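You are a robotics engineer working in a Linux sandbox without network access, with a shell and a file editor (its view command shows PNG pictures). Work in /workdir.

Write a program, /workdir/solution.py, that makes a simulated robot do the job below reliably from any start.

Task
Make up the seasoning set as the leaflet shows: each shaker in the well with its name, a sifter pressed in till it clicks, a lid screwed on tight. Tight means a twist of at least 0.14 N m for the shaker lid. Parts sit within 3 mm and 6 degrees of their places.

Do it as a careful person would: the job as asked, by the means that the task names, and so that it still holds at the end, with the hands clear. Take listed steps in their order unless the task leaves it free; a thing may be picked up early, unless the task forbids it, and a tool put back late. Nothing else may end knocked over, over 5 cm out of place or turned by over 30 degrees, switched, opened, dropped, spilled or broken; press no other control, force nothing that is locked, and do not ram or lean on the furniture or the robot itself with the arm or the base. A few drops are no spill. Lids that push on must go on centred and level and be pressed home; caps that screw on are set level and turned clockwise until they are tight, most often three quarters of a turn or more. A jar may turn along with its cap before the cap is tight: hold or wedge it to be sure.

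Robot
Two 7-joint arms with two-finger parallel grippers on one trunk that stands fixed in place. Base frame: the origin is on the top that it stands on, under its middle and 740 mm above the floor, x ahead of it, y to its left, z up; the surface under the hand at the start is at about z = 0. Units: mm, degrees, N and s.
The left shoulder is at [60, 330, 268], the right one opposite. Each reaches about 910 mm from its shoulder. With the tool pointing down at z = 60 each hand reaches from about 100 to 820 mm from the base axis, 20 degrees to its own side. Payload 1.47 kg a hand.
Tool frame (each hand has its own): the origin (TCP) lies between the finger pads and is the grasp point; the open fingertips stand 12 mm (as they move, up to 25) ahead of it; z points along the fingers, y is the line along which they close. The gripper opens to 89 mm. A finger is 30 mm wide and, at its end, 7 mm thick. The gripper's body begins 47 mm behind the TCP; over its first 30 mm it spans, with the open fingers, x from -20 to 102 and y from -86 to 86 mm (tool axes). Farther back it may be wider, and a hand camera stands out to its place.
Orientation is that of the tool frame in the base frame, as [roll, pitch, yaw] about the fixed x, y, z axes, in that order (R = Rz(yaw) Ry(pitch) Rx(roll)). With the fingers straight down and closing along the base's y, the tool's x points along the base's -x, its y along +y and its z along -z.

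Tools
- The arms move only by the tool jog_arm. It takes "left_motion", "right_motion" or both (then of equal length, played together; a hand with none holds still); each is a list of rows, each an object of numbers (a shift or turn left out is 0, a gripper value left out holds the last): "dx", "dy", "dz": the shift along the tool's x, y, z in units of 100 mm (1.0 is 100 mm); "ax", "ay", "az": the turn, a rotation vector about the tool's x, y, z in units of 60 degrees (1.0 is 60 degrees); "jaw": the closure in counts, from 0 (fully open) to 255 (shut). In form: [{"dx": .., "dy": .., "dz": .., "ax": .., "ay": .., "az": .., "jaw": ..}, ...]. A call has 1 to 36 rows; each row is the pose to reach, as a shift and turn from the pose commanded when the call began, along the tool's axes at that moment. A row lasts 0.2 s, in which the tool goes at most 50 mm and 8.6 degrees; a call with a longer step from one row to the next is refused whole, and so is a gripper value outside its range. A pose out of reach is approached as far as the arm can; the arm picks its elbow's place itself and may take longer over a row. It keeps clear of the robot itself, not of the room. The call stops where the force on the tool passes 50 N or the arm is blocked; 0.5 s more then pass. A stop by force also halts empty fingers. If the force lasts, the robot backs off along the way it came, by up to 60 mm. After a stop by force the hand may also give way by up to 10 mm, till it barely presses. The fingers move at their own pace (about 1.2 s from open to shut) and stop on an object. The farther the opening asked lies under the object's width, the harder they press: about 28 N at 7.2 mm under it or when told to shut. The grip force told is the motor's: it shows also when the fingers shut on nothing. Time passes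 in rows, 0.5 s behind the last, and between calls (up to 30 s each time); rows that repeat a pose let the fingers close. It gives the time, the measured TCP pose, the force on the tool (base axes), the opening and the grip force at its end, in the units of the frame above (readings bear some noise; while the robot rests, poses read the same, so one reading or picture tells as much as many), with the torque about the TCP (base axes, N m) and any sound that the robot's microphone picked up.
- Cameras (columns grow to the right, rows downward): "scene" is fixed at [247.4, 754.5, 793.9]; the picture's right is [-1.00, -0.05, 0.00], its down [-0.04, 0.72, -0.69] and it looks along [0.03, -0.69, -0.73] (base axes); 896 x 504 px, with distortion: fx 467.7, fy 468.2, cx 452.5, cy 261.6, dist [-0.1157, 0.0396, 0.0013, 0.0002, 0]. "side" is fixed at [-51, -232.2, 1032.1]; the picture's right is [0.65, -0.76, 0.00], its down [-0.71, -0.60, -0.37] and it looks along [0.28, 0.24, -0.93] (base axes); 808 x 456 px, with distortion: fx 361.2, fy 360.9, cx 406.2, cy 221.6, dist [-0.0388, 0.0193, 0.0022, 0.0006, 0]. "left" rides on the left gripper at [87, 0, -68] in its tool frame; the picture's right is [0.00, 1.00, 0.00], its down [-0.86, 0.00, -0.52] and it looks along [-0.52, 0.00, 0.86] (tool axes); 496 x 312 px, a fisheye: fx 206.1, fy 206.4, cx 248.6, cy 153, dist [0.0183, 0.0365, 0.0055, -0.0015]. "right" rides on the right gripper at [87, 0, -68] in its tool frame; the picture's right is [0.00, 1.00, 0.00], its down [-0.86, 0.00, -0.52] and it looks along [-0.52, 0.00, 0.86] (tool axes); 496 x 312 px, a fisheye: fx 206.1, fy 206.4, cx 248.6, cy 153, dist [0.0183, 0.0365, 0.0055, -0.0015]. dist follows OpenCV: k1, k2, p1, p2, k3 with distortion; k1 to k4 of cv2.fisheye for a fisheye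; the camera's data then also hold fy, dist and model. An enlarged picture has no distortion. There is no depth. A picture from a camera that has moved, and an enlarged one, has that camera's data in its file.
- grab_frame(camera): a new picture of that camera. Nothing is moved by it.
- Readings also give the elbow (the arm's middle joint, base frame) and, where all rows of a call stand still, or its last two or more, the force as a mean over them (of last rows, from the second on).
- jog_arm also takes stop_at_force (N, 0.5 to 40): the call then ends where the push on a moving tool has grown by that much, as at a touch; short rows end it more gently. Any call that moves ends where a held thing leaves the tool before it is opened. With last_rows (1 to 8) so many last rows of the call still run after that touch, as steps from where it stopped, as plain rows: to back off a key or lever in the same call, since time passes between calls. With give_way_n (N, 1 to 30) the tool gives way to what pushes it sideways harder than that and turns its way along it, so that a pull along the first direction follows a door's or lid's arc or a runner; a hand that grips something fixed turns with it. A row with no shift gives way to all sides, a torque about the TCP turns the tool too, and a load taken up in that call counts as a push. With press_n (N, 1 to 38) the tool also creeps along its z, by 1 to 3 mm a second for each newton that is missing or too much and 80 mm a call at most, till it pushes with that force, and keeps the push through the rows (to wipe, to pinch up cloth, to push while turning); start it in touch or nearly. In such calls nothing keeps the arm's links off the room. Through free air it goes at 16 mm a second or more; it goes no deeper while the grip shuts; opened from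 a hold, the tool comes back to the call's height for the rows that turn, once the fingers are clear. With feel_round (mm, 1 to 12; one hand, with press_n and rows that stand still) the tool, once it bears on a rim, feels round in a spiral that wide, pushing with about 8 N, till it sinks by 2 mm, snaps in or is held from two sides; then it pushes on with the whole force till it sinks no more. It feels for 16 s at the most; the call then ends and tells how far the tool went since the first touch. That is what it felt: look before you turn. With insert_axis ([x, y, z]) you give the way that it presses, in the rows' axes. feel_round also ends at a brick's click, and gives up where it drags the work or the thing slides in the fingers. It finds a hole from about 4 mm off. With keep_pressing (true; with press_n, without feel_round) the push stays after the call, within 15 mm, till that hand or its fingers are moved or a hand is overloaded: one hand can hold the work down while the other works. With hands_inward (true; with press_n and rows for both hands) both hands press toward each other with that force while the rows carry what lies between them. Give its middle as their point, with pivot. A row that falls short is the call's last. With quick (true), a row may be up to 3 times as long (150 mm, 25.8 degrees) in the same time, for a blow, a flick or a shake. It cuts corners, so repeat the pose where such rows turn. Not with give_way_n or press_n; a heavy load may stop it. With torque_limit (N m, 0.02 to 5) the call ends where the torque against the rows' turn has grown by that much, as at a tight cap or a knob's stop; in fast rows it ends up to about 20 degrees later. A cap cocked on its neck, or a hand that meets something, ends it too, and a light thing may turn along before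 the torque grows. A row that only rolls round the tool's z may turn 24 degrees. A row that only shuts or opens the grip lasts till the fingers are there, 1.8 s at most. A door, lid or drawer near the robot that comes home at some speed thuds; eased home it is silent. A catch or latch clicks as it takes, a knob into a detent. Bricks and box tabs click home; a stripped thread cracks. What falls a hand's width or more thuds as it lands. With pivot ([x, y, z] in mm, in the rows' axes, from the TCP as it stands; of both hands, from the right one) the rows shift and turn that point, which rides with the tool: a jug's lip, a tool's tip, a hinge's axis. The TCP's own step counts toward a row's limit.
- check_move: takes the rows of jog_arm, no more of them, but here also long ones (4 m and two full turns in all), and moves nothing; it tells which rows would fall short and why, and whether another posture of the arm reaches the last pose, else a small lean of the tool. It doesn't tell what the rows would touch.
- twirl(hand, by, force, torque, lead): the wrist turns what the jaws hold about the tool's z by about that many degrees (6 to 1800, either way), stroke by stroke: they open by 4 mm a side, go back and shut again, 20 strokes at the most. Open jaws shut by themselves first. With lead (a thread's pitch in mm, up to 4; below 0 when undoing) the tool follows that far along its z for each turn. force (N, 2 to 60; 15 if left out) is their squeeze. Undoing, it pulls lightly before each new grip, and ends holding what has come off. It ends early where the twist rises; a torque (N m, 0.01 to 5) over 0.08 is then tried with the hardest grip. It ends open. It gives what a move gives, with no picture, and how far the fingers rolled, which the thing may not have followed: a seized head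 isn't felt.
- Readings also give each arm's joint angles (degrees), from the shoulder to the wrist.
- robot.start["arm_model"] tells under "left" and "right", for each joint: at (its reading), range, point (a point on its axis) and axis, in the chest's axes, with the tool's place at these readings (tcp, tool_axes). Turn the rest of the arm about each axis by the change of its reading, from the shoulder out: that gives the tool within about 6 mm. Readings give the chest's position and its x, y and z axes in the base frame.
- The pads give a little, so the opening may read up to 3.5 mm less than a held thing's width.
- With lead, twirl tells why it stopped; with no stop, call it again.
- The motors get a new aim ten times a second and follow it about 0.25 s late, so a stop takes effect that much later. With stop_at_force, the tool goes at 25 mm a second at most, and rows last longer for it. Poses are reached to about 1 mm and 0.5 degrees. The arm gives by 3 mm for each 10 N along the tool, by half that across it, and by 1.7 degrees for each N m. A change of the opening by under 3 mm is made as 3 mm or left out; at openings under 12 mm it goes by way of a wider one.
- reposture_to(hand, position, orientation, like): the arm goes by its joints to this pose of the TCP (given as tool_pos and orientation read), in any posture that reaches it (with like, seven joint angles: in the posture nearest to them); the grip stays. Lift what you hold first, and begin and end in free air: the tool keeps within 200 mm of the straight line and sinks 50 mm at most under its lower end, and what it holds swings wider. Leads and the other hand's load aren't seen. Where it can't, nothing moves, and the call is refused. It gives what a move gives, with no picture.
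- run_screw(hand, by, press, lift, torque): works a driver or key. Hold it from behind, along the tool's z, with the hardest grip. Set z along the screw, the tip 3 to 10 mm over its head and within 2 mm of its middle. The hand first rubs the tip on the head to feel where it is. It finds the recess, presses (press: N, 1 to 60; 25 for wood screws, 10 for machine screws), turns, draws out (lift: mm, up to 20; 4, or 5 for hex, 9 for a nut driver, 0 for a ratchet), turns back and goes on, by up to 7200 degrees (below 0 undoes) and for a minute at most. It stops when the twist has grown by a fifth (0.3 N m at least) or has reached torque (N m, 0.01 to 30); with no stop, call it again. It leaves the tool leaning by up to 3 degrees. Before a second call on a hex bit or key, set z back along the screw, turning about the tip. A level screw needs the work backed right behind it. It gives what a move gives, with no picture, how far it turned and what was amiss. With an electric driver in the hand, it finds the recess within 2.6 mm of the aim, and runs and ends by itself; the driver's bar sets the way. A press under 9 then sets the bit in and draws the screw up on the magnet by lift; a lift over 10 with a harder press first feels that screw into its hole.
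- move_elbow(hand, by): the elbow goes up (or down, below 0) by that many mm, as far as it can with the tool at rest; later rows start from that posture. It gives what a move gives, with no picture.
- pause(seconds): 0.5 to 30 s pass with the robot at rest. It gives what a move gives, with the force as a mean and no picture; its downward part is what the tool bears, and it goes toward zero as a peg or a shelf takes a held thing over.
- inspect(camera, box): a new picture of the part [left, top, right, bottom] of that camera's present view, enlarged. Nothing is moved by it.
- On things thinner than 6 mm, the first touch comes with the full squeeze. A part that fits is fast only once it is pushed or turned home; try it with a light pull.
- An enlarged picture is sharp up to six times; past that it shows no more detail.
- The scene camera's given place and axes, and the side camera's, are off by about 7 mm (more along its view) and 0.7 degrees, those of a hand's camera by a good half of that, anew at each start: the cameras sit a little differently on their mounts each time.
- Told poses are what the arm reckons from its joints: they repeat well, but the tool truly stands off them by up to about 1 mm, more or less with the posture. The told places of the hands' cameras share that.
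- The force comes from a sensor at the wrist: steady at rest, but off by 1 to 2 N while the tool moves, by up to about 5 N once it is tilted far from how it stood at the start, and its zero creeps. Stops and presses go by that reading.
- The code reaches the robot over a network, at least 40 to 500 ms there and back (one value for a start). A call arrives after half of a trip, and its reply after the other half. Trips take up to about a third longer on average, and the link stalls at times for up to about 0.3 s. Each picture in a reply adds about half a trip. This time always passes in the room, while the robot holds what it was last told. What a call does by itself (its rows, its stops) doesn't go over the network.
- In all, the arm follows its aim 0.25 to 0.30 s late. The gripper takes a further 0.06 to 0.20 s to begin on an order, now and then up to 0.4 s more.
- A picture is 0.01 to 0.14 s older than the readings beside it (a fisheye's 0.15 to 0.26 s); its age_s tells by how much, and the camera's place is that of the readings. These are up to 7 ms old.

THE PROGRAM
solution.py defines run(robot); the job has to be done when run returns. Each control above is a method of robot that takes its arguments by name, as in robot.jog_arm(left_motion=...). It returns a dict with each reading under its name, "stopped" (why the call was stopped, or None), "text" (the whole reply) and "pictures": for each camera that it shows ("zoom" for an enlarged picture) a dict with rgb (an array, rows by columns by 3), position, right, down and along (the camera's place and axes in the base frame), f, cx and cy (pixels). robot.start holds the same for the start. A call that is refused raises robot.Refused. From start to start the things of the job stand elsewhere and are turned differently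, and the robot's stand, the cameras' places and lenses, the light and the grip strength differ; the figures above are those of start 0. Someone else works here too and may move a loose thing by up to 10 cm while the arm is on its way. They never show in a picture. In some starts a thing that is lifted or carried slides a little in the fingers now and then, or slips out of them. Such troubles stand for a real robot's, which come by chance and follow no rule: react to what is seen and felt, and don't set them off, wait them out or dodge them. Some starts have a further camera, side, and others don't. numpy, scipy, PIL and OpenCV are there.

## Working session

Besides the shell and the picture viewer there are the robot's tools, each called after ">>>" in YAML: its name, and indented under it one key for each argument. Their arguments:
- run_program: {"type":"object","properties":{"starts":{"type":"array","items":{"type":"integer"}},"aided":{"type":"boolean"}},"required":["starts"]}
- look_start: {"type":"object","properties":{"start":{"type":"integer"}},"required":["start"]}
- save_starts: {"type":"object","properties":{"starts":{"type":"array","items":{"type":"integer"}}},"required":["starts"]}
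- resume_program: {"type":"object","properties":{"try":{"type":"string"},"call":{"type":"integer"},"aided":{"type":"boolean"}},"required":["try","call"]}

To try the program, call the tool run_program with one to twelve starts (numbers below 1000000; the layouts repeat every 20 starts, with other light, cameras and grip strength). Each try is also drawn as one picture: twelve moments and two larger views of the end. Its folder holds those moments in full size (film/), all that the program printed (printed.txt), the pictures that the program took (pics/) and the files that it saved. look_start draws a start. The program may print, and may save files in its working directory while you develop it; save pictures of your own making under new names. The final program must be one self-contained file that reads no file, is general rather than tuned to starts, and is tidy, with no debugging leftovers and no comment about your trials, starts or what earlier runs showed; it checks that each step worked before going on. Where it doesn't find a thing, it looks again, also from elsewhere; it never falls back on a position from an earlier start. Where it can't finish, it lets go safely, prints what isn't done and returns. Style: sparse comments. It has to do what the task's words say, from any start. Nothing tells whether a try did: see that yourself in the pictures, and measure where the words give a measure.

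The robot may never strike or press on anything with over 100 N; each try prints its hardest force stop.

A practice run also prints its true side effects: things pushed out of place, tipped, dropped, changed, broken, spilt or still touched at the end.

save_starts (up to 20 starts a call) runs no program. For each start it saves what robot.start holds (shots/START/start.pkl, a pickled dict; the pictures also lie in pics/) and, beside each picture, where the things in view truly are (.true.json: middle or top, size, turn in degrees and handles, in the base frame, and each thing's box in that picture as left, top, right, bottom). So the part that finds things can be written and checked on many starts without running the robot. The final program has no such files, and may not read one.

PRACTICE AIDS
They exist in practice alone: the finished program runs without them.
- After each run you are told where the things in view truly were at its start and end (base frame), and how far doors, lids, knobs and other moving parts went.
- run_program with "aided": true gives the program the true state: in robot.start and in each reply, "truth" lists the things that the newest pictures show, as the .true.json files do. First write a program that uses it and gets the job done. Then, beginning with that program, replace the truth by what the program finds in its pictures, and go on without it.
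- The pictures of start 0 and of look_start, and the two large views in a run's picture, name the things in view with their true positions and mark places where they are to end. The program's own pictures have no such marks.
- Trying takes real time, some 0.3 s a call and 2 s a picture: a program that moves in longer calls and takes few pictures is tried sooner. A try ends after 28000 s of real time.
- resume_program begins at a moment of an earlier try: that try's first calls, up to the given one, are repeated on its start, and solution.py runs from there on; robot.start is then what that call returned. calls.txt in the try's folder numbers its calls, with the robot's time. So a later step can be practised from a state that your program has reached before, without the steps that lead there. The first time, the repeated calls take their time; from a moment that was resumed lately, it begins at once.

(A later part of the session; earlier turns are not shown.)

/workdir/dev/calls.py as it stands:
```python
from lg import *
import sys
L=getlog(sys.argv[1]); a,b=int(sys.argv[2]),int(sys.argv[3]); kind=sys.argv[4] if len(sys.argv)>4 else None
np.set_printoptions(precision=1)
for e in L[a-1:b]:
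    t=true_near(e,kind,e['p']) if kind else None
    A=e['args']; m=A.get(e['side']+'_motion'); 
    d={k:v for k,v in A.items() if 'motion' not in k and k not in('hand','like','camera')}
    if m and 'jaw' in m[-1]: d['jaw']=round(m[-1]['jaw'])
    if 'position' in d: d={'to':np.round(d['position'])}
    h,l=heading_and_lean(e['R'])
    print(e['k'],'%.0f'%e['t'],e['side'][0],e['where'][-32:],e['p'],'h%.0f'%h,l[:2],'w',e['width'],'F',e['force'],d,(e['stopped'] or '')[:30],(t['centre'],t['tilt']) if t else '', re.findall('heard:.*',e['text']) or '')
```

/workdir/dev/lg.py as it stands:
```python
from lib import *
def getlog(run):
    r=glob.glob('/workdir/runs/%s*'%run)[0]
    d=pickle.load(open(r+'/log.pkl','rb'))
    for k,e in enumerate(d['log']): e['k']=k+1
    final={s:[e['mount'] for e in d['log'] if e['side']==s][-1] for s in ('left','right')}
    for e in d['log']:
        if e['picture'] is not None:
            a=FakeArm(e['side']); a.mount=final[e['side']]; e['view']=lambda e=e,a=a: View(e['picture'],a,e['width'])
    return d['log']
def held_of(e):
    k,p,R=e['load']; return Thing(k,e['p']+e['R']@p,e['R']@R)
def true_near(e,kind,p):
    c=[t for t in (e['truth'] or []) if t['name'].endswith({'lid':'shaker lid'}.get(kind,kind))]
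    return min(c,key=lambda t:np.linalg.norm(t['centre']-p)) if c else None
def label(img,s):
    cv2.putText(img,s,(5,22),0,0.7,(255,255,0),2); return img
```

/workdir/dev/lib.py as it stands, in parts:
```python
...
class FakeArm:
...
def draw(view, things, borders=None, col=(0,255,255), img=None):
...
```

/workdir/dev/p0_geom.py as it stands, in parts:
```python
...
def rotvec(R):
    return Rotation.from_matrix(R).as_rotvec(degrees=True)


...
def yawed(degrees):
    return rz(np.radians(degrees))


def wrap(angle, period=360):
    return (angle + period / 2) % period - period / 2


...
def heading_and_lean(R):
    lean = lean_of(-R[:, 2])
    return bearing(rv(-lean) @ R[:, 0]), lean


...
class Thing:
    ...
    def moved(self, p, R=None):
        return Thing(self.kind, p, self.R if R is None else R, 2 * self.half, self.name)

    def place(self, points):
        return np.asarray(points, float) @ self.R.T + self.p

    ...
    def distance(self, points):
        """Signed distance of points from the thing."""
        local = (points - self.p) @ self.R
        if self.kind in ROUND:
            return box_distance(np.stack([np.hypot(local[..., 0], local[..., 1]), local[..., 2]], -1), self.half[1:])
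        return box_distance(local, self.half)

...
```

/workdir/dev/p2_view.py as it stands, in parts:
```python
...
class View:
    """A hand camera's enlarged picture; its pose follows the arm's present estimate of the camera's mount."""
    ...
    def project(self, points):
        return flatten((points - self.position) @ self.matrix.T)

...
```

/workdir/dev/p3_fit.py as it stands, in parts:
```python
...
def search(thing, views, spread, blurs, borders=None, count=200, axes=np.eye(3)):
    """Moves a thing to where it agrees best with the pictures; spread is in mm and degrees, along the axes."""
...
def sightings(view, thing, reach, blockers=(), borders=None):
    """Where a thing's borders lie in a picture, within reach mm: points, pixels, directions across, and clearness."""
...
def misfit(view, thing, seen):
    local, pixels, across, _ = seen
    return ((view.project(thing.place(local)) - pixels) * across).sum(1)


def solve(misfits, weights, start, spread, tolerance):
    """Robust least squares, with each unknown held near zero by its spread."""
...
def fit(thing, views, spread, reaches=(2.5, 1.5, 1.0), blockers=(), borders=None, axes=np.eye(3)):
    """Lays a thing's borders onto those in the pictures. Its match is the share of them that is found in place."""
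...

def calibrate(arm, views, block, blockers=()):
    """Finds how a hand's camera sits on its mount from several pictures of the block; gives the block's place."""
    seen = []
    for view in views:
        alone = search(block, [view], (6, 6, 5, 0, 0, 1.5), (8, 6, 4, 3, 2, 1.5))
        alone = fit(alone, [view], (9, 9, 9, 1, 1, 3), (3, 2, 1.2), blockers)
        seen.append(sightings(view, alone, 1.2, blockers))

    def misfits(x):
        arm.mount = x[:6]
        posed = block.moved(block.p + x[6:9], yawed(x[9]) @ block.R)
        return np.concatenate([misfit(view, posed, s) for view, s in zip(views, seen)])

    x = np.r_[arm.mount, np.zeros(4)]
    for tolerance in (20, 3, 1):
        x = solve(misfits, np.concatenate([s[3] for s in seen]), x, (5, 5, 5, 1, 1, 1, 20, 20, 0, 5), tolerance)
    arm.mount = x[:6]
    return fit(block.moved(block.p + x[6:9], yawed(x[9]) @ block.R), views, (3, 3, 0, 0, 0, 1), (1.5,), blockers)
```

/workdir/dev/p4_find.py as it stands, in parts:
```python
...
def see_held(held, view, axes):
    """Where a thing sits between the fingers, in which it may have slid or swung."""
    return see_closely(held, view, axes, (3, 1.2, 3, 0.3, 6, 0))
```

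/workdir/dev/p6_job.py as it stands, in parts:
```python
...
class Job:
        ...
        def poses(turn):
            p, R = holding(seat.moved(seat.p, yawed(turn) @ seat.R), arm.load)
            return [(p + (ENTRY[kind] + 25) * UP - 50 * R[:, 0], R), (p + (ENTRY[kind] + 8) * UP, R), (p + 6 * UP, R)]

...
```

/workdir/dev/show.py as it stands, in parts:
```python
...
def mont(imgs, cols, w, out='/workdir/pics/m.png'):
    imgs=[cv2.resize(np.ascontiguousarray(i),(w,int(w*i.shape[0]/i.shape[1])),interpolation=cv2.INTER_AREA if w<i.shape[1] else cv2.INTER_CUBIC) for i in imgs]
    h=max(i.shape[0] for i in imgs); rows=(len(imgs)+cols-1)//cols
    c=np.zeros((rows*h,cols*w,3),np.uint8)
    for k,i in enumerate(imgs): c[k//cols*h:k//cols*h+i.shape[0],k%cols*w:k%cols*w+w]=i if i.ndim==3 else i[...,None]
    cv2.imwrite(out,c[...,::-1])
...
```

View /workdir/pics/m.png

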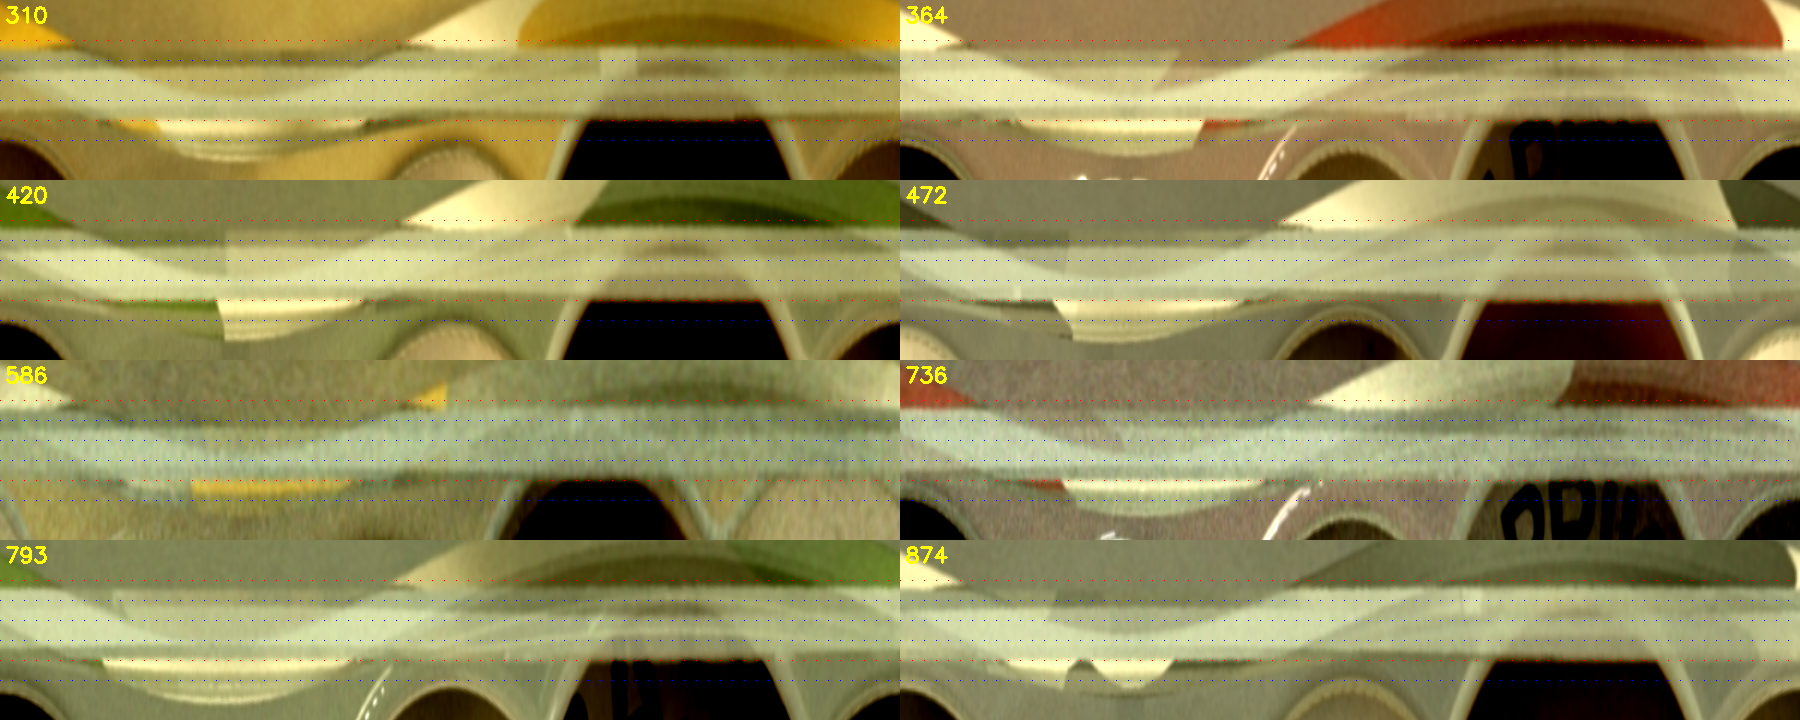

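```bash
cd /workdir/dev; cat > t1.py <<'E'
from lg import *
ims=[]
for run,ks in (('013_start3',(578,608)),('013_start13',(963,1048))):
    L=getlog(run)
    for k in ks:
        e=L[k-1]
        v=e['view'](); held=held_of(e)
        s=see_held(held,v,e['R'])
        s2=fit(held,[v],(6,2.7,0.6,0.3,0.6,0.3),(2,1.5,1,0.6,0.5,0.4),borders=CLOSE_BORDERS['lid'],axes=e['R'])
        for t in (s,s2):
            print(k,(t.p-e['p'])@e['R'],'%.1f %.2f'%(t.tilt,t.match))
            ims.append(label(draw(v,[t],CLOSE_BORDERS['lid'][::2]),'%d %.2f tilt %.1f'%(k,t.match,t.tilt)))
mont(ims,4,500)
E
python3 t1.py
```

```text
578 [-2.68  1.07 18.05] 0.2 0.77
578 [-0.65  1.05 17.06] 1.6 0.60
608 [ 1.09  1.24 15.55] 3.4 0.58
608 [ 0.15  1.19 18.35] 0.1 0.76
963 [ 0.64 -1.36 15.85] 3.0 0.64
963 [-0.03 -1.27 17.99] 0.4 0.74
1048 [-0.06 -0.37 18.36] 0.5 0.81
1048 [ 0.06 -0.37 18.27] 0.4 0.78
```

View /workdir/pics/m.png

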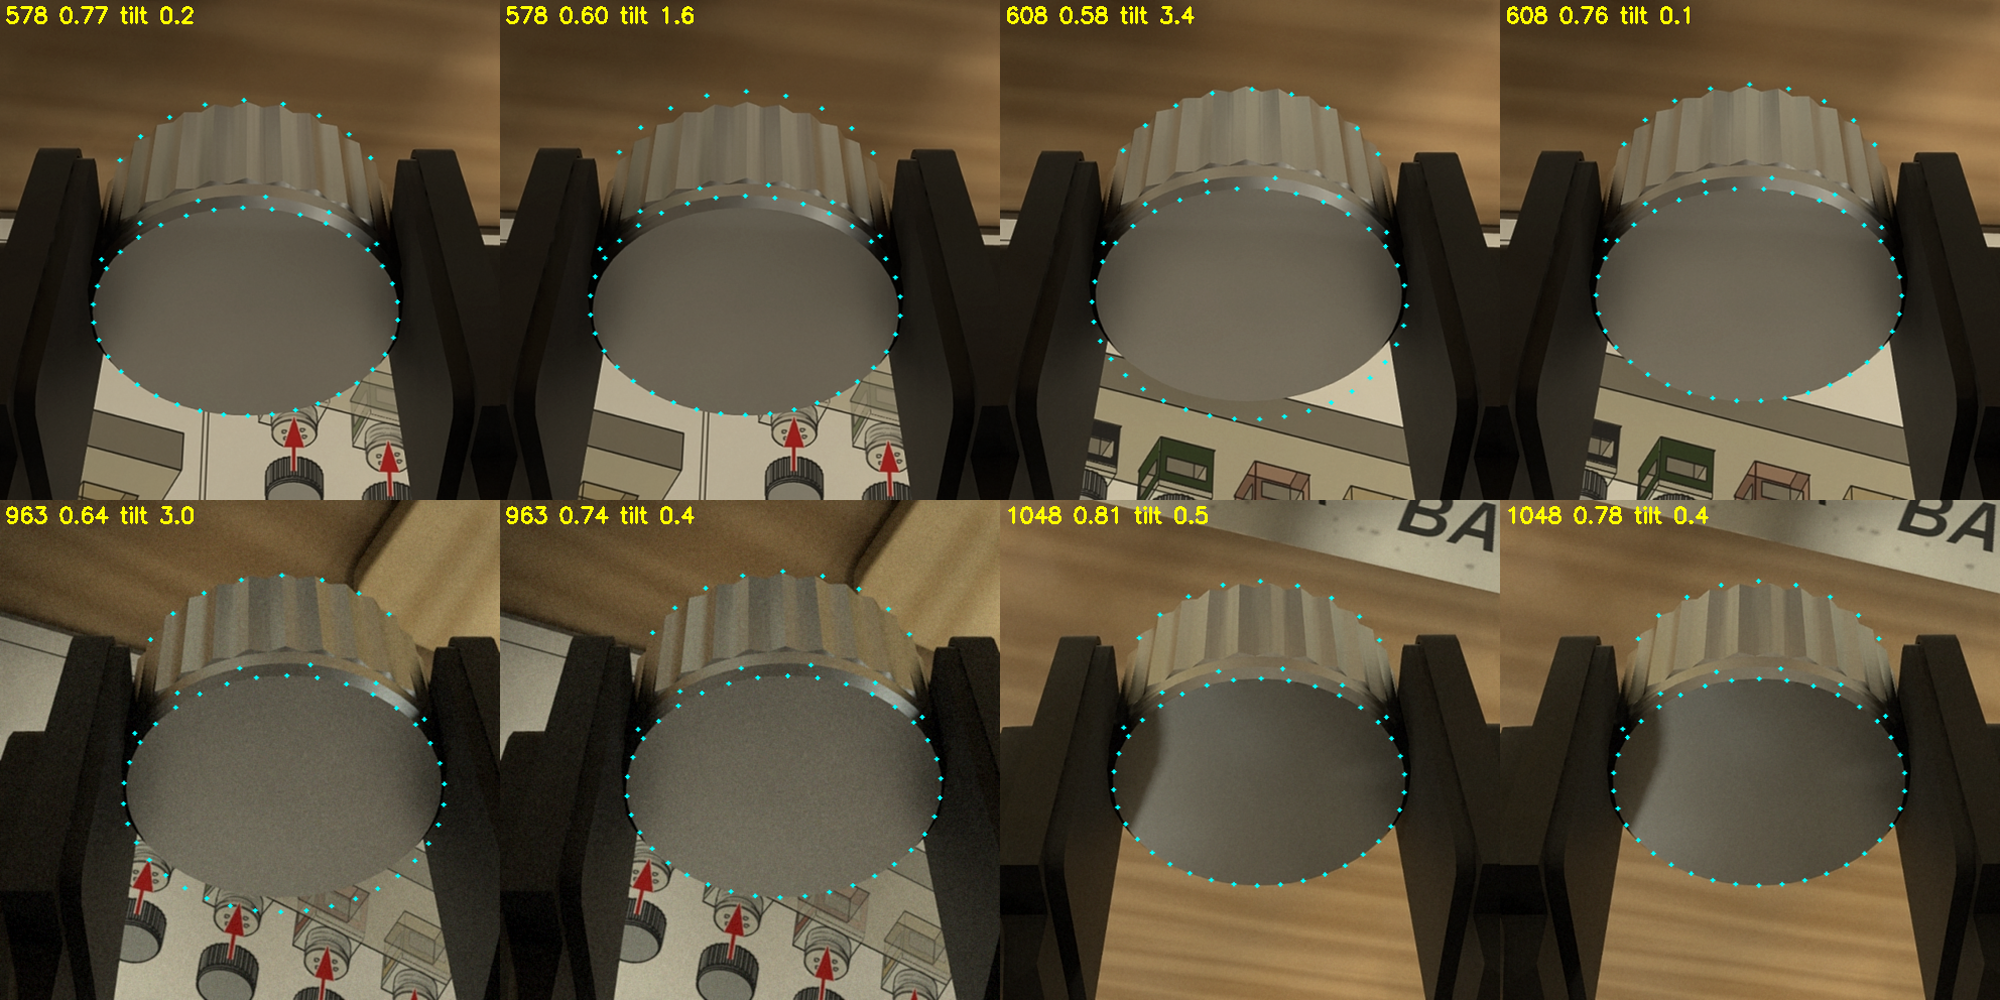

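```bash
cd /workdir/dev; cat > t2.py <<'E'
from lg import *
np.set_printoptions(precision=0)
L=getlog('013_start13')
seen=set(); prev=None
for e in L:
    if e['control']=='reposture_to':
        A=e['args']; p=np.array(A['position']); R=Rotation.from_euler('xyz',A['orientation'],degrees=True).as_matrix()
        ref=np.linalg.norm(e['p']-p)>6 or np.linalg.norm(rotvec(e['R'].T@R))>5
        S=np.array([60,-330 if e['side']=='right' else 330])
        r=np.linalg.norm(p[:2]-S)
        if ref or r<150:
            h,l=heading_and_lean(R); key=(tuple((p/6).round()),round(h/5),ref)
            if key in seen: continue
            seen.add(key)
            t=Thing('post',(*S,170),size=(2,2,340)); g=t.distance(HAND_BODY@R.T+p).min()
            print(e['k'],'REF' if ref else 'ok ',e['side'][0],e['where'][:14],p,'r%.0f h%.0f'%(r,h),l[:2],'body %.0f'%g,'like',np.round(A['like']),'from' ,e['p'] if ref else '',e['q'] if ref else '')
E
python3 t2.py | cut -c1-200 | head -70; python3 calls.py 013_start13 1385 1408 lid | cut -c1-200
```

```text
921 REF r insert/go/trav [391. 153. 126.] r585 h172 [0. 0.] body 516 like [  58.   28.   -3.   97.    2.   55. -118.] from [396. 132. 124.] [  55.   26.   -1.  100.    1.   54. -114.]
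1085 REF r fetch/go/trave [ 169. -242.  140.] r141 h77 [-0. -0.] body 73 like [ -28.  -46.   40.  163. -148.  -60.   88.] from [ 220. -241.  179.] [  9. -68.  18. 169.  16.  78.  13.]
1087 ok  r fetch/go/trave [ 169. -242.  220.] r141 h2 [-0. -0.] body 73 like [ 10. -82.  17. 166.  17.  96.  12.] from  
1088 REF r fetch/go/trave [ 169. -242.  104.] r141 h2 [-0. -0.] body 73 like [ -39.  -49.   49.  168. -137.  -58.  150.] from [ 170. -242.  221.] [ 10. -82.  17. 166.  17.  96.  13.]
1089 ok  r fetch/go/trave [ 170. -242.  270.] r141 h2 [ 0. -0.] body 75 like [ 10. -77.  13. 157.  13. 100.  14.] from  
1090 ok  r fetch/go/trave [ 169. -242.  270.] r141 h77 [-0. -0.] body 75 like [  9. -77.  14. 156.  14. 100. -62.] from  
1091 REF r fetch/go/trave [ 169. -242.  104.] r141 h77 [0. 0.] body 73 like [ -28.  -40.   44.  166. -145.  -51.   88.] from [ 170. -242.  270.] [  7. -77.  14. 156.  14. 100. -64.]
1092 ok  r fetch/go/trave [ 170. -242.  330.] r141 h77 [0. 0.] body 101 like [ 10. -70.  11. 145.  11. 105. -60.] from  
1093 ok  r fetch/go/trave [ 169. -242.  330.] r141 h32 [-0. -0.] body 111 like [  9. -71.  11. 145.  11. 105. -16.] from  
1094 REF r fetch/go/trave [ 169. -242.  104.] r141 h32 [-0. -0.] body 71 like [ -27.  -39.   43.  166. -146.  -50.  134.] from [ 170. -242.  330.] [ 10. -71.  11. 145.  11. 105. -15.]
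1097 ok  r fetch/go/trave [ 170. -242.  330.] r141 h2 [-0.  0.] body 101 like [  9. -71.  11. 145.  11. 105.  14.] from  
1098 ok  r fetch/go/trave [ 169. -242.  330.] r141 h47 [-0. -0.] body 110 like [ 10. -71.  11. 145.  11. 105. -30.] from  
1099 REF r fetch/go/trave [ 169. -242.  104.] r141 h47 [-0. -0.] body 70 like [ -28.  -40.   44.  166. -145.  -51.  118.] from [ 170. -241.  330.] [ 12. -70.  10. 145.  10. 105. -29.]
1100 ok  r fetch/go/trave [ 170. -242.  235.] r141 h107 [-0.  0.] body 75 like [ 10. -80.  16. 163.  16.  97. -92.] from  
1101 REF r fetch/go/trave [ 169. -242.  140.] r141 h167 [-0.  0.] body 70 like [ -28.  -46.   40.  163. -148.  -60.   -2.] from [ 170. -241.  235.] [  8. -81.  17. 163.  17.  97. -94.]
1102 ok  r fetch/go/trave [ 170. -241.  330.] r141 h107 [-0.  0.] body 92 like [ 10. -70.  11. 145.  11. 105. -90.] from  
1103 ok  r fetch/go/trave [ 170. -242.  330.] r141 h-171 [-0.  0.] body 64 like [-33. -82.  21. 142.  23. 118. 152.] from  
1104 ok  r fetch/go/trave [ 169. -242.  330.] r141 h-88 [-0.  0.] body 93 like [  9. -71.  11. 145.  11. 105. 104.] from  
1105 REF r fetch/go/trave [ 169. -242.  104.] r141 h-88 [-0.  0.] body 70 like [ -23.  -37.   41.  165. -148.  -49. -102.] from [ 170. -242.  330.] [ 10. -71.  11. 145.  11. 105. 104.]
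1106 ok  r fetch/go/trave [ 170. -242.  300.] r141 h2 [0. 0.] body 84 like [ 10. -74.  12. 151.  12. 102.  14.] from  
1107 ok  r fetch/go/trave [ 169. -242.  270.] r141 h92 [ 0. -0.] body 71 like [ 10. -77.  13. 157.  13. 100. -76.] from  
1108 REF r fetch/go/trave [ 169. -242.  104.] r141 h92 [ 0. -0.] body 70 like [ -29.  -41.   44.  166. -145.  -51.   72.] from [ 170. -241.  270.] [ 10. -77.  14. 156.  13. 100. -76.]
1109 ok  r fetch/go/trave [ 170. -241.  330.] r141 h92 [-0. -0.] body 94 like [  9. -71.  11. 145.  11. 105. -76.] from  
1110 ok  r fetch/go/trave [ 169. -242.  330.] r141 h152 [ 0. -0.] body 91 like [   9.  -71.   11.  145.   11.  105. -136.] from  
1111 REF r fetch/go/trave [ 169. -242.  104.] r141 h152 [-0.  0.] body 74 like [ -27.  -39.   43.  166. -146.  -50.   14.] from [ 170. -241.  330.] [  13.  -70.   10.  145.   10.  104. -133.]
1112 ok  r fetch/go/trave [ 170. -242.  235.] r141 h129 [ 0. -0.] body 85 like [  11.  -80.   15.  163.   15.   97. -114.] from  
1113 REF r fetch/go/trave [ 169. -242.  140.] r141 h107 [ 0. -0.] body 75 like [ -30.  -47.   41.  163. -147.  -61.   56.] from [ 170. -241.  235.] [  10.  -80.   16.  163.   16.   97. -114.]
1114 ok  r fetch/go/trave [ 170. -241.  330.] r142 h129 [ 0. -0.] body 96 like [  11.  -70.   11.  145.   10.  105. -112.] from  
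1115 ok  r fetch/go/trave [ 170. -241.  330.] r141 h-152 [ 0. -0.] body 50 like [-13. -76.  18. 144.  18. 111. 150.] from  
1116 ok  r fetch/go/trave [ 169. -242.  330.] r141 h-73 [-0.  0.] body 91 like [ 10. -71.  11. 145.  11. 105.  90.] from  
1117 REF r fetch/go/trave [ 169. -242.  104.] r141 h-73 [-0.  0.] body 75 like [ -22.  -36.   40.  165. -149.  -48. -116.] from [ 170. -241.  330.] [ 11. -70.  10. 145.  10. 105.  91.]
1128 ok  r fetch/go/trave [ 170. -242.  220.] r141 h73 [-0. -0.] body 72 like [ 11. -82.  16. 166.  16.  95. -58.] from  
1131 ok  r fetch/go/trave [ 170. -242.  330.] r141 h143 [-0.  0.] body 93 like [  11.  -70.   11.  145.   10.  105. -126.] from  
1132 ok  r fetch/go/trave [ 170. -242.  330.] r141 h-147 [-0.  0.] body 52 like [ -7. -74.  16. 144.  16. 109. 150.] from  
1135 ok  r fetch/go/trave [ 170. -242.  300.] r141 h13 [0. 0.] body 88 like [  9. -74.  12. 151.  12. 103.   2.] from  
1136 ok  r fetch/go/trave [ 170. -242.  270.] r141 h103 [-0.  0.] body 74 like [ 10. -77.  14. 156.  14. 100. -88.] from  
1137 REF r fetch/go/trave [ 170. -242.  104.] r141 h103 [-0.  0.] body 73 like [ -27.  -40.   43.  166. -145.  -51.   62.] from [ 170. -241.  270.] [ 12. -76.  13. 156.  12.  99. -86.]
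1143 ok  r fetch/go/trave [ 170. -242.  245.] r141 h88 [ 0. -0.] body 71 like [  9. -80.  15. 161.  15.  98. -74.] from  
1144 REF r fetch/go/trave [ 170. -242.  220.] r141 h178 [ 0. -0.] body 71 like [  12.  -81.   16.  166.   16.   95. -162.] from [ 170. -242.  245.] [  9. -80.  15. 161.  15.  98. -74.]
1146 ok  r fetch/go/trave [ 170. -242.  330.] r141 h178 [0. 0.] body 80 like [  12.  -70.   10.  145.   10.  105. -160.] from  
1152 ok  r fetch/go/trave [ 170. -242.  205.] r141 h126 [-0.  0.] body 85 like [  10.  -83.   19.  168.   19.   95. -112.] from  
1154 ok  r fetch/go/trave [ 170. -241.  220.] r141 h126 [-0. -0.] body 86 like [   9.  -82.   18.  166.   17.   96. -112.] from  
1158 ok  r fetch/go/trave [ 170. -242.  270.] r141 h43 [-0. -0.] body 76 like [ 10. -77.  14. 156.  14. 100. -28.] from  
1176 ok  r fetch/go/trave [ 170. -242.  220.] r140 h44 [-0. -0.] body 71 like [ 10. -82.  17. 166.  17.  96. -30.] from  
1179 ok  r fetch/go/trave [ 170. -242.  330.] r141 h124 [-0.  0.] body 96 like [  10.  -70.   11.  145.   11.  105. -108.] from  
1180 ok  r fetch/go/trave [ 170. -242.  330.] r141 h-156 [-0.  0.] body 51 like [-18. -77.  19. 143.  20. 112. 150.] from  
1189 ok  r fetch/go/trave [ 170. -242.  330.] r141 h172 [ 0. -0.] body 91 like [  11.  -70.   10.  145.   10.  105. -154.] from  
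1197 ok  r fetch/go/trave [ 170. -241.  270.] r141 h127 [ 0. -0.] body 85 like [   9.  -77.   14.  156.   14.  100. -112.] from  
1198 ok  r fetch/go/trave [ 170. -242.  270.] r141 h63 [ 0. -0.] body 72 like [ 10. -77.  14. 157.  14. 100. -48.] from  
1204 ok  r fetch/go/trave [ 170. -242.  235.] r141 h37 [-0. -0.] body 72 like [ 10. -80.  16. 163.  16.  97. -22.] from  
1205 REF r fetch/go/trave [ 170. -242.  140.] r140 h29 [-0. -0.] body 70 like [ -29.  -47.   40.  163. -147.  -61.  134.] from [ 170. -242.  235.] [  9. -81.  16. 163.  16.  97. -23.]
1226 ok  r fetch/go/trave [ 170. -242.  235.] r141 h39 [0. 0.] body 72 like [ 10. -80.  16. 163.  16.  97. -24.] from  
1228 ok  r fetch/go/trave [ 170. -241.  270.] r142 h39 [0. 0.] body 77 like [  9. -77.  14. 156.  14. 100. -24.] from  
1233 ok  r fetch/go/trave [ 170. -242.  330.] r141 h-179 [0. 0.] body 75 like [  11.  -70.   11.  145.   10.  105. -164.] from  
1239 ok  r fetch/go/trave [ 170. -241.  187.] r141 h129 [-0. -0.] body 85 like [  10.  -86.   21.  171.   21.   94. -116.] from  
1240 REF r fetch/go/trave [ 170. -242.  104.] r141 h166 [-0.  0.] body 70 like [ -28.  -40.   44.  166. -145.  -51.   -2.] from [ 170. -241.  187.] [  11.  -85.   20.  171.   20.   93. -115.]
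1248 ok  r fetch/go/trave [ 170. -242.  205.] r141 h129 [-0. -0.] body 85 like [  11.  -83.   18.  168.   18.   94. -114.] from  
1249 REF r fetch/go/trave [ 170. -242.  140.] r141 h151 [-0.  0.] body 75 like [ -29.  -47.   40.  163. -147.  -61.   12.] from [ 170. -242.  205.] [  10.  -84.   19.  168.   19.   95. -115.]
1272 ok  r fetch/go/trave [ 170. -242.  330.] r141 h-165 [0. 0.] body 57 like [-26. -80.  20. 143.  22. 115. 152.] from  
1275 ok  r fetch/go/trave [ 170. -242.  330.] r141 h12 [-0.  0.] body 107 like [  9. -71.  11. 145.  11. 105.   4.] from  
1276 ok  r fetch/go/trave [ 170. -242.  330.] r141 h98 [-0.  0.] body 92 like [  9. -71.  11. 145.  11. 105. -82.] from  
1277 ok  r fetch/go/trave [ 170. -242.  330.] r141 h-176 [-0.  0.] body 71 like [-37. -84.  21. 142.  24. 119. 154.] from  
1285 ok  r fetch/go/trave [ 171. -242.  270.] r142 h128 [ 0. -0.] body 86 like [   8.  -77.   14.  156.   14.  100. -114.] from  
1292 ok  r fetch/go/trave [ 170. -242.  300.] r141 h90 [-0. -0.] body 80 like [ 10. -74.  12. 151.  12. 102. -74.] from  
1293 ok  r fetch/go/trave [ 170. -242.  270.] r141 h150 [ 0. -0.] body 76 like [  11.  -77.   13.  157.   13.  100. -134.] from  
1320 ok  r fetch/go/trave [ 170. -242.  293.] r141 h-4 [-0.  0.] body 79 like [ 10. -74.  12. 152.  12. 102.  20.] from  
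1321 ok  r fetch/go/trave [ 170. -242.  257.] r141 h81 [-0. -0.] body 73 like [ 10. -78.  14. 159.  14.  99. -66.] from  
1322 REF r fetch/go/trave [ 170. -242.  220.] r141 h166 [ 0. -0.] body 70 like [  10.  -82.   17.  166.   17.   96. -152.] from [ 170. -241.  257.] [  9. -78.  15. 159.  15.  99. -66.]
1323 ok  r fetch/go/trave [ 170. -241.  270.] r142 h81 [-0. -0.] body 74 like [  9. -77.  14. 156.  14. 100. -66.] from  
1327 ok  r fetch/go/trave [ 170. -242.  330.] r141 h96 [-0.  0.] body 93 like [  9. -71.  11. 145.  11. 105. -80.] from  
1385 1882 r fetch/take/settle [ 169.5 -242.1   48.8] h-27 [-0.   0.1] w 50.5 F [-0.2, 0.5, -0.8] {}  ([169.0, -241.0, 20.0], 0) 
1386 1882 r fetch/take/settle [ 169.5 -242.1   48.8] h-27 [-0.   0.1] w 50.5 F [-0.3, 0.4, -0.9] {}  ([169.0, -241.0, 20.0], 0) 
1387 1883 r fetch/take/settle [ 169.5 -242.1   48.8] h-27 [-0.   0.1] w 50.5 F [-0.2, 0.7, -0.8] {}  ([169.0, -241.0, 20.0], 0) 
1388 1884 r fetch/take/_fl/feel [ 169.5 -242.1   48.8] h-27 [-0.   0.1] w 50.5 F [-0.1, 0.5, -0.8] {'stop_at_force': 4}  ([169.0, -241.0, 20.0], 0) 
1389 1885 r fetch/take/glide [ 169.7 -242.7  104. ] h-28 [0.  0.1] w 50.5 F [0.0, -0.2, -0.6] {}  ([169.0, -241.0, 20.0], 0) 
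1390 1888 r k/look_round/look/go/park/travel [ 234.  -229.8  152.9] h-106 [-0.1  0. ] w 50.5 F [-0.3, 0.0, -0.8] {'to': array([ 234., -230.,  153.])}  ([169.0, -241.0, 20.0], 0) 
1391 1890 r k/look_round/look/go/park/travel [ 303.4 -234.   202.3] h176 [-0.1  0. ] w 50.5 F [0.1, 0.2, -0.9] {'to': array([ 303., -234.,  202.])}  ([169.0, -241.0, 20.0], 0) 
1392 1892 r k/look_round/look/go/park/travel [ 373.2 -257.3  251.4] h98 [0.2 0. ] w 50.5 F [-0.3, 0.4, -0.4] {'to': array([ 373., -258.,  251.])}  ([169.0, -241.0, 20.0], 0) 
1393 1894 r k/look_round/look/go/park/travel [ 440.8 -300.4  300.2] h20 [0.2 0.1] w 50.5 F [0.1, -0.3, -0.7] {'to': array([ 440., -300.,  300.])}  ([169.0, -241.0, 20.0], 0) 
1394 1895 r k_round/look/go/park/travel/rest [ 440.6 -300.2  300.2] h20 [0.2 0.1] w 50.5 F [0.0, -0.2, -0.9] {'seconds': 0.5}  ([169.0, -241.0, 20.0], 0) 
1395 1896 l seek/look_round/look/go/travel [316.2 431.7 288.5] h30 [ 0.2 -0.1] w 62.0 F [1.0, -0.2, -1.2] {'to': array([316., 433., 289.])}  ([348.0, 288.0, 10.0], 180) 
1396 1898 l seek/look_round/look/go/travel [301.2 306.2 278.2] h30 [-0.1 -0.1] w 62.0 F [0.8, -0.2, -1.6] {'to': array([301., 306., 278.])}  ([273.0, 192.0, 80.0], 0) 
1397 1900 l seek/look_round/look/go/travel [286.1 179.4 267.2] h30 [ 0.1 -0. ] w 62.0 F [1.0, 0.0, -1.2] {'to': array([286., 179., 267.])}  ([273.0, 192.0, 80.0], 0) 
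1398 1901 l seek/look_round/look/go/travel [271.7  52.5 256.6] h30 [ 0.1 -0. ] w 62.0 F [1.1, -0.3, -1.3] {'to': array([272.,  53., 256.])}  ([273.0, 192.0, 80.0], 0) 
1399 1902 l seek/look_round/look/go/travel [256.9 -74.4 245.4] h30 [ 0.1 -0. ] w 62.0 F [1.0, -0.4, -0.9] {'to': array([257., -74., 245.])}  ([169.0, -241.0, 20.0], 0) 
1400 1902 l seek/look_round/look/go/travel [256.9 -74.4 245.4] h30 [ 0.1 -0. ] w 62.0 F [1.0, -0.4, -0.9] {'to': array([ 242., -200.,  234.])}  ([169.0, -241.0, 20.0], 0) 
1401 1902 l seek/look_round/look/go/travel [256.9 -74.4 245.4] h30 [ 0.1 -0. ] w 62.0 F [1.0, -0.4, -0.9] {'to': array([ 229., -183.,  234.])}  ([169.0, -241.0, 20.0], 0) 
1402 1902 l seek/look_round/look/go/travel [256.9 -74.4 245.4] h30 [ 0.1 -0. ] w 62.0 F [1.0, -0.4, -0.9] {'to': array([ 247., -165.,  277.])}  ([169.0, -241.0, 20.0], 0) 
1403 1902 l seek/look_round/look/go/travel [256.9 -74.4 245.4] h30 [ 0.1 -0. ] w 62.0 F [1.0, -0.4, -0.9] {'to': array([ 212., -170.,  234.])}  ([169.0, -241.0, 20.0], 0) 
1404 1902 l seek/look_round/look/go/travel [256.9 -74.4 245.4] h30 [ 0.1 -0. ] w 62.0 F [1.0, -0.4, -0.9] {'to': array([ 225., -147.,  277.])}  ([169.0, -241.0, 20.0], 0) 
1405 1902 l seek/look_round/look/go/travel [256.9 -74.4 245.4] h30 [ 0.1 -0. ] w 62.0 F [1.0, -0.4, -0.9] {'to': array([ 265., -187.,  277.])}  ([169.0, -241.0, 20.0], 0) 
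1406 1904 l seek/look_round/look/go/travel [ 267.6 -104.3  218.8] h37 [-7.   7.1] w 62.0 F [1.1, 0.1, -1.9] {'to': array([ 267., -104.,  219.])}  ([169.0, -241.0, 20.0], 0) 
1407 1905 l seek/look_round/look/go/travel [ 277.8 -134.1  193.2] h45 [-14.   13.9] w 62.0 F [1.1, -0.1, -1.8] {'to': array([ 277., -135.,  193.])}  ([169.0, -241.0, 20.0], 0) 
1408 1906 l k/look_round/look/go/travel/rest [ 277.4 -133.9  193.2] h45 [-14.  14.] w 62.0 F [1.3, 0.1, -1.9] {'seconds': 0.5}  ([169.0, -241.0, 20.0], 0) 
```

```bash
cd /workdir/dev
cat > t1.py <<'E'
from lg import *
ims=[]
L=getlog('013_start13')
for e in L[921:936]:
    if e['picture'] is not None:
        v=e['view'](); print(e['k'],e['p'],true_near(e,'lid',np.array([418,73,21])))
        ims.append(label(draw(v,[]),str(e['k'])))
        u=v.project(np.array([418,73,21.])).astype(int); ims.append(draw(v,[])[max(u[1]-70,0):u[1]+70,max(u[0]-70,0):u[0]+70])
for k in (964,1061): ims.append(label(draw(L[k-1]['view'](),[]),str(k)))
L=getlog('013_start3')
for k in [e['k'] for e in L[673:] if 'gauge_seat/picture' in e['where']][:9:8]: ims.append(label(draw(L[k-1]['view'](),[]),str(k)))
mont(ims,4,500)
E
python3 t1.py;  python3 calls.py 013_start13 917 924 lid | cut -c1-200
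```

```text
932 [456.4  73.6 234.2] {'name': 'shaker lid', 'centre': [418.0, 73.0, 21.0], 'size': [42.0, 42.0, 20.0], 'yaw': -78.0, 'tilt': 90, 'foot_top_z': [-9.0, 51.0]}
935 [338.   72.3 234. ] {'name': 'shaker lid', 'centre': [418.0, 73.0, 21.0], 'size': [42.0, 42.0, 20.0], 'yaw': -78.0, 'tilt': 90, 'foot_top_z': [-9.0, 51.0]}
917 1160 r fetch/take/grip [ 363.4 -214.6   38.9] h69 [ 0.3 -0. ] w 41.9 F [-0.8, 0.2, 2.1] {'jaw': 255}  ([363.0, -214.0, 20.0], 0) 
918 1162 r fetch/glide [ 362.7 -214.2   83.3] h69 [0.4 0.1] w 41.9 F [0.5, 0.3, -0.9] {}  ([363.0, -214.0, 64.0], 0) 
919 1164 r insert/go/travel [ 407.  -108.7   97.3] h104 [0.1 0.1] w 41.9 F [0.0, 0.2, -0.7] {'to': array([ 407., -109.,   97.])}  ([407.0, -108.0, 78.0], 0) 
920 1166 r insert/go/travel [417.9  15.9 112.1] h138 [ 0.1 -0.1] w 41.6 F [0.7, 0.3, -0.9] {'to': array([418.,  16., 112.])}  ([418.0, 16.0, 93.0], 0) 
921 1167 r insert/go/travel [396.3 131.8 123.5] h167 [-0.1  0.2] w 6.3 F [-1.1, 0.9, -1.3] {'to': array([391., 153., 126.])} stopped (right hand): the held ([422.0, 74.0, 22.0], 99) 
922 1169 r k/look_round/look/go/park/travel [451.4  18.2 167.4] h130 [-0.1  0.2] w 0.0 F [0.0, 0.1, -1.0] {'to': array([452.,  18., 168.])}  ([418.0, 73.0, 21.0], 90) 
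923 1170 r k/look_round/look/go/park/travel [475.5 -97.3 211.4] h94 [-0.   0.2] w 0.0 F [0.0, 0.2, -0.8] {'to': array([476., -97., 212.])}  ([378.0, -80.0, 20.0], 0) 
924 1172 r k/look_round/look/go/park/travel [ 469.4 -205.3  255.6] h57 [-0.1 -0. ] w 0.0 F [0.1, 0.6, -0.5] {'to': array([ 470., -206.,  256.])}  ([378.0, -80.0, 20.0], 0) 
```

View /workdir/pics/m.png

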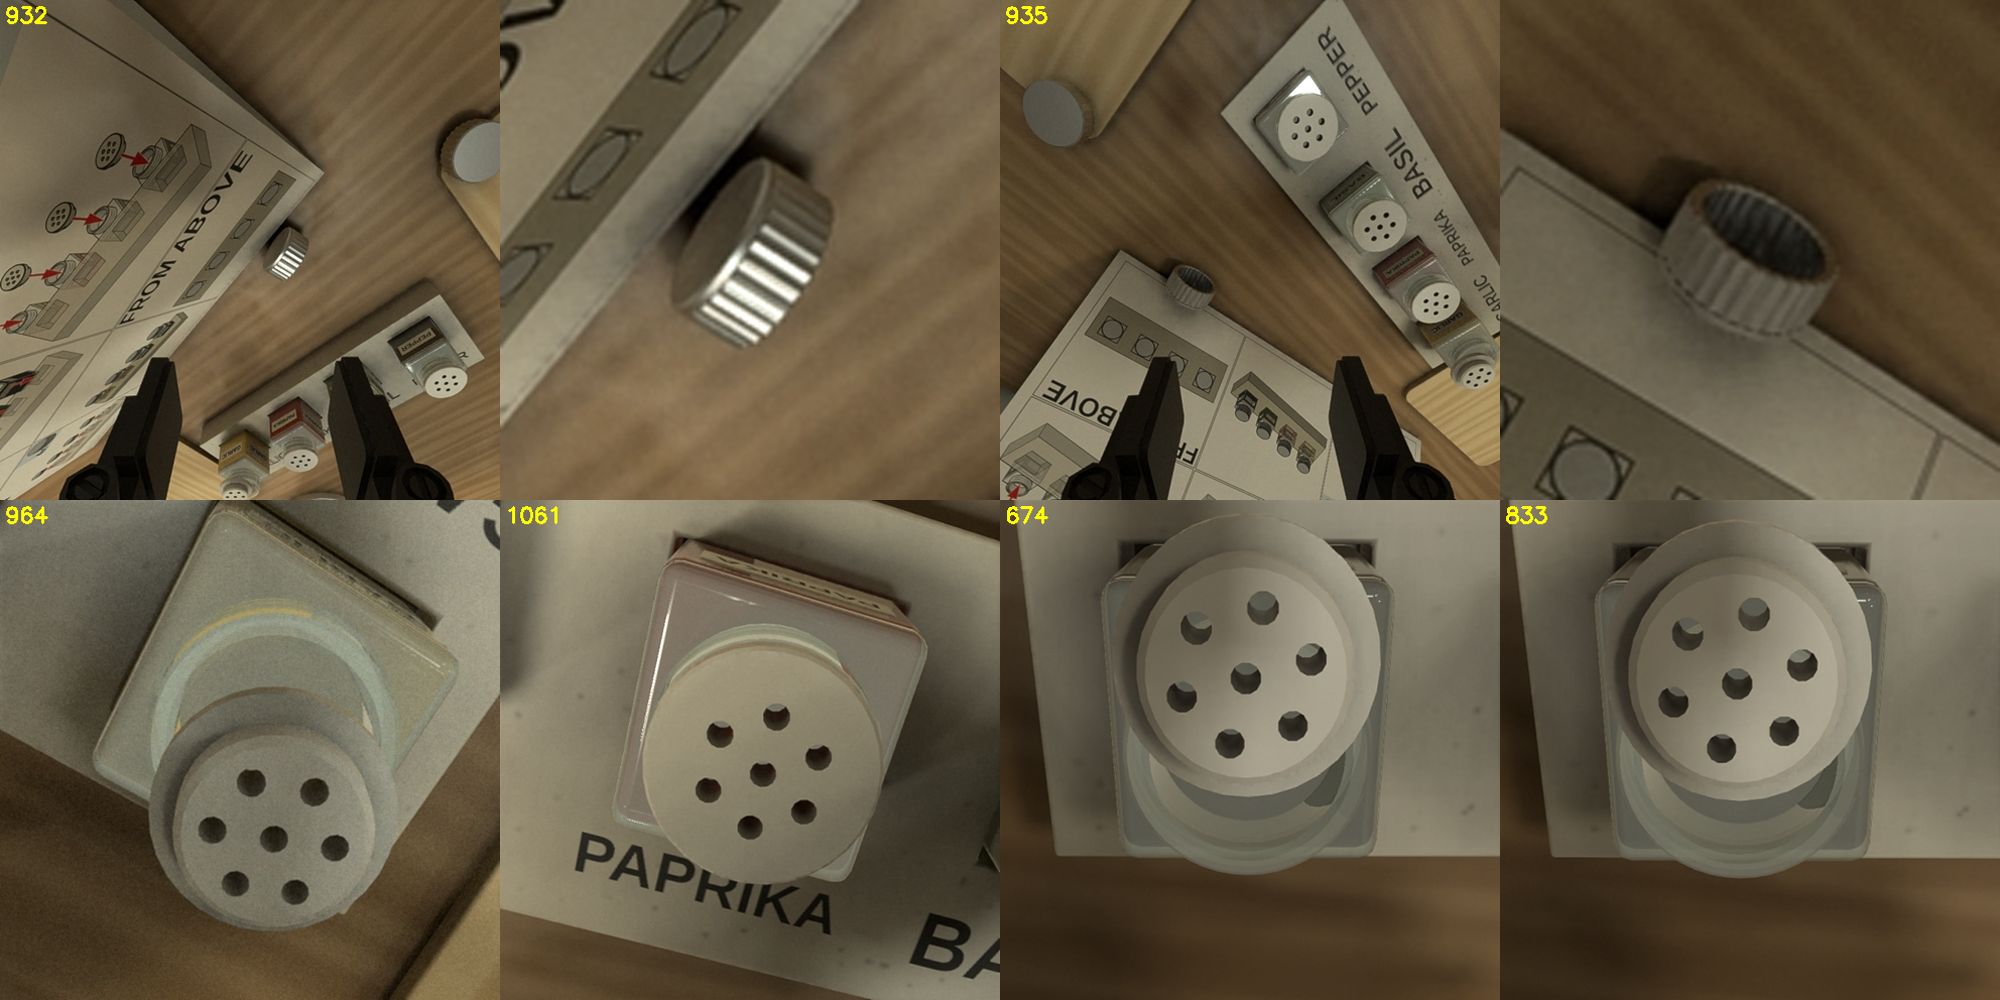

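```bash
cd /workdir/dev; git init -q 2>/dev/null; git add p*.py dbg.py 2>/dev/null; git commit -qm v1 2>/dev/null; python3 - <<'E'
import re
def sub(f,a,b):
    s=open(f).read(); assert s.count(a)==1,(f,a,s.count(a)); open(f,'w').write(s.replace(a,b))
s=open('p3_fit.py').read()
s=s[:s.index('def calibrate')]+'''def calibrate(arm, views, block):
    """Finds how a hand's camera sits on its mount from several pictures of the block; gives the block's place."""
    def misfits(x):
        arm.mount = x[:6]
        posed = [block.moved(block.p + x[6:9] + slack[:3], yawed(x[9]) @ block.R @ rv(slack[3:])) for slack in x[10:].reshape(-1, 6)]
        return np.concatenate([misfit(*each) for each in zip(views, posed, seen)])

    seen, matches = [], []
    for view in views:
        alone = search(block, [view], (6, 6, 5, 0, 0, 1.5), (8, 6, 4, 3, 2, 1.5))
        alone = fit(alone, [view], (9, 9, 9, 1, 1, 3), (3, 2, 1.2))
        seen.append(sightings(view, alone, 1.2))
        matches.append(alone.match)
    # Besides the mount and the block, each picture has a little slack: the arm stands off its told poses.
    spread = (3, 3, 3, 0.35, 0.35, 0.35, 20, 20, 0, 5) + (0.4, 0.4, 0.4, 1, 0.15, 0.04) * len(views)
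    x = np.r_[arm.mount, np.zeros(len(spread) - 6)]
    for tolerance in (20, 3, 1):
        x = solve(misfits, np.concatenate([s[3] * (match > 0.5) for s, match in zip(seen, matches)]), x, spread, tolerance)
    arm.mount = x[:6]
    block = block.moved(block.p + x[6:9], yawed(x[9]) @ block.R)
    block.match = np.median(matches)
    return block
'''
open('p3_fit.py','w').write(s)
E
cat > t2.py <<'E'
from lg import *
for run,tb in (('013_start0',(307,78,-95)),('013_start3',(300,103,-84)),('013_start13',(259,155,-93))):
    L=getlog(run)
    for side in ('left','right'):
        es=[e for e in L if 'study_block' in e['where'] and e['picture'] is not None and e['side']==side]
        a=FakeArm(side); V=[View(e['picture'],a,e['width']) for e in es]
        blk=Thing('block',[tb[0],tb[1],15],yawed(tb[2]))
        t=time.time(); b=calibrate(a,V,blk); print(run,side,'mount',a.mount,b.p,'%.2f %.2f'%(b.yaw,b.match),'%.1fs'%(time.time()-t))
        for e in L:
            if e['side']==side and 'gauge_load/pic' in e['where'] and e['load'][0]=='shaker' and e['k']<(145 if run=='013_start0' else 999):
                h=see_held(held_of(e),View(e['picture'],a,e['width']),e['R']); 
                e2=L[e['k']]
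                if 'gauge_seat' not in e2['where']: continue
                v=View(e2['picture'],a,e2['width'])
                s=fit(search(b,[v],(2,2,0,0,0,1),(5,4,3,2),count=100),[v],(3, 3, 1.5, 0.3, 0.3, 2), (2, 1.2, 0.8), [h])
                w=min([s.place([x,WELL_Y,15]) for x in WELL_X],key=lambda w:np.linalg.norm(w-h.p)); w0=min([blk.place([x,WELL_Y,15]) for x in WELL_X],key=lambda w:np.linalg.norm(w-h.p))
                print('     held',(h.p-e['p'])@e['R'],'yaw %.2f'%wrap(h.yaw-heading_and_lean(e['R'])[0],90),'vs truth',h.p-true_near(e,'shaker',h.p)['centre'],'well vs truth',w-w0,'%.2f'%s.yaw)
E
python3 t2.py
```

```text
013_start0 left mount [-3.64  0.85 -0.45  0.32 -0.08  0.55] [308.06  80.43  15.  ] -94.85 0.96 0.5s
     held [-1.21 -0.65 20.76] yaw 0.61 vs truth [0.22 0.77 0.04] well vs truth [ 0.67  1.71 -0.35] -94.95
     held [-0.94 -0.7  20.44] yaw 1.05 vs truth [-0.04  0.91  0.55] well vs truth [ 0.69  1.68 -0.26] -94.94
013_start0 right mount [-4.07 -0.96  4.08 -0.1  -0.12 -0.14] [308.01  76.29  15.  ] -95.23 0.93 0.5s
013_start3 left mount [-3.24 -1.75  2.12  0.12  0.15 -0.02] [299.   102.36  15.  ] -84.09 0.95 0.6s
     held [-0.31 -0.27 21.77] yaw 0.15 vs truth [-0.43 -0.63 -0.17] well vs truth [-0.41 -0.82 -0.52] -84.15
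     held [-1.39  0.74 20.72] yaw 0.12 vs truth [-0.27 -0.94  0.67] well vs truth [-0.62 -0.83  0.  ] -84.07
     held [-1.45  0.87 21.17] yaw 0.19 vs truth [-1.06 -0.57  0.83] well vs truth [-0.91 -1.02 -0.15] -84.09
013_start3 right mount [ 0.59 -0.9   1.04  0.12 -0.01  0.06] [299.52 104.19  15.  ] -84.37 0.95 0.4s
     held [ 1.19  1.32 21.92] yaw 0.08 vs truth [-0.79  1.33  0.48] well vs truth [-0.63  0.85 -0.04] -84.31
013_start13 left mount [-0.4   1.02 -5.52 -0.19  0.28 -0.08] [259.12 155.5   15.  ] -93.19 0.95 0.4s
     held [ 0.29 -0.59 21.01] yaw 0.19 vs truth [0.76 0.01 0.29] well vs truth [-0.16  0.74  0.46] -93.10
     held [-0.26  0.48 21.05] yaw -0.06 vs truth [ 0.85  0.   -0.04] well vs truth [-0.1   0.22 -0.2 ] -93.17
     held [-0.3   0.58 21.17] yaw 0.18 vs truth [ 0.19  1.02 -0.28] well vs truth [ 0.79  0.31 -0.63] -93.17
013_start13 right mount [-3.64  1.45  3.48 -0.22  0.09  0.  ] [259.49 153.96  15.  ] -93.59 0.95 0.5s
     held [ 0.03 -0.47 21.25] yaw 0.02 vs truth [ 1.8  -1.2   0.25] well vs truth [ 1.29 -0.71 -0.02] -93.59
```

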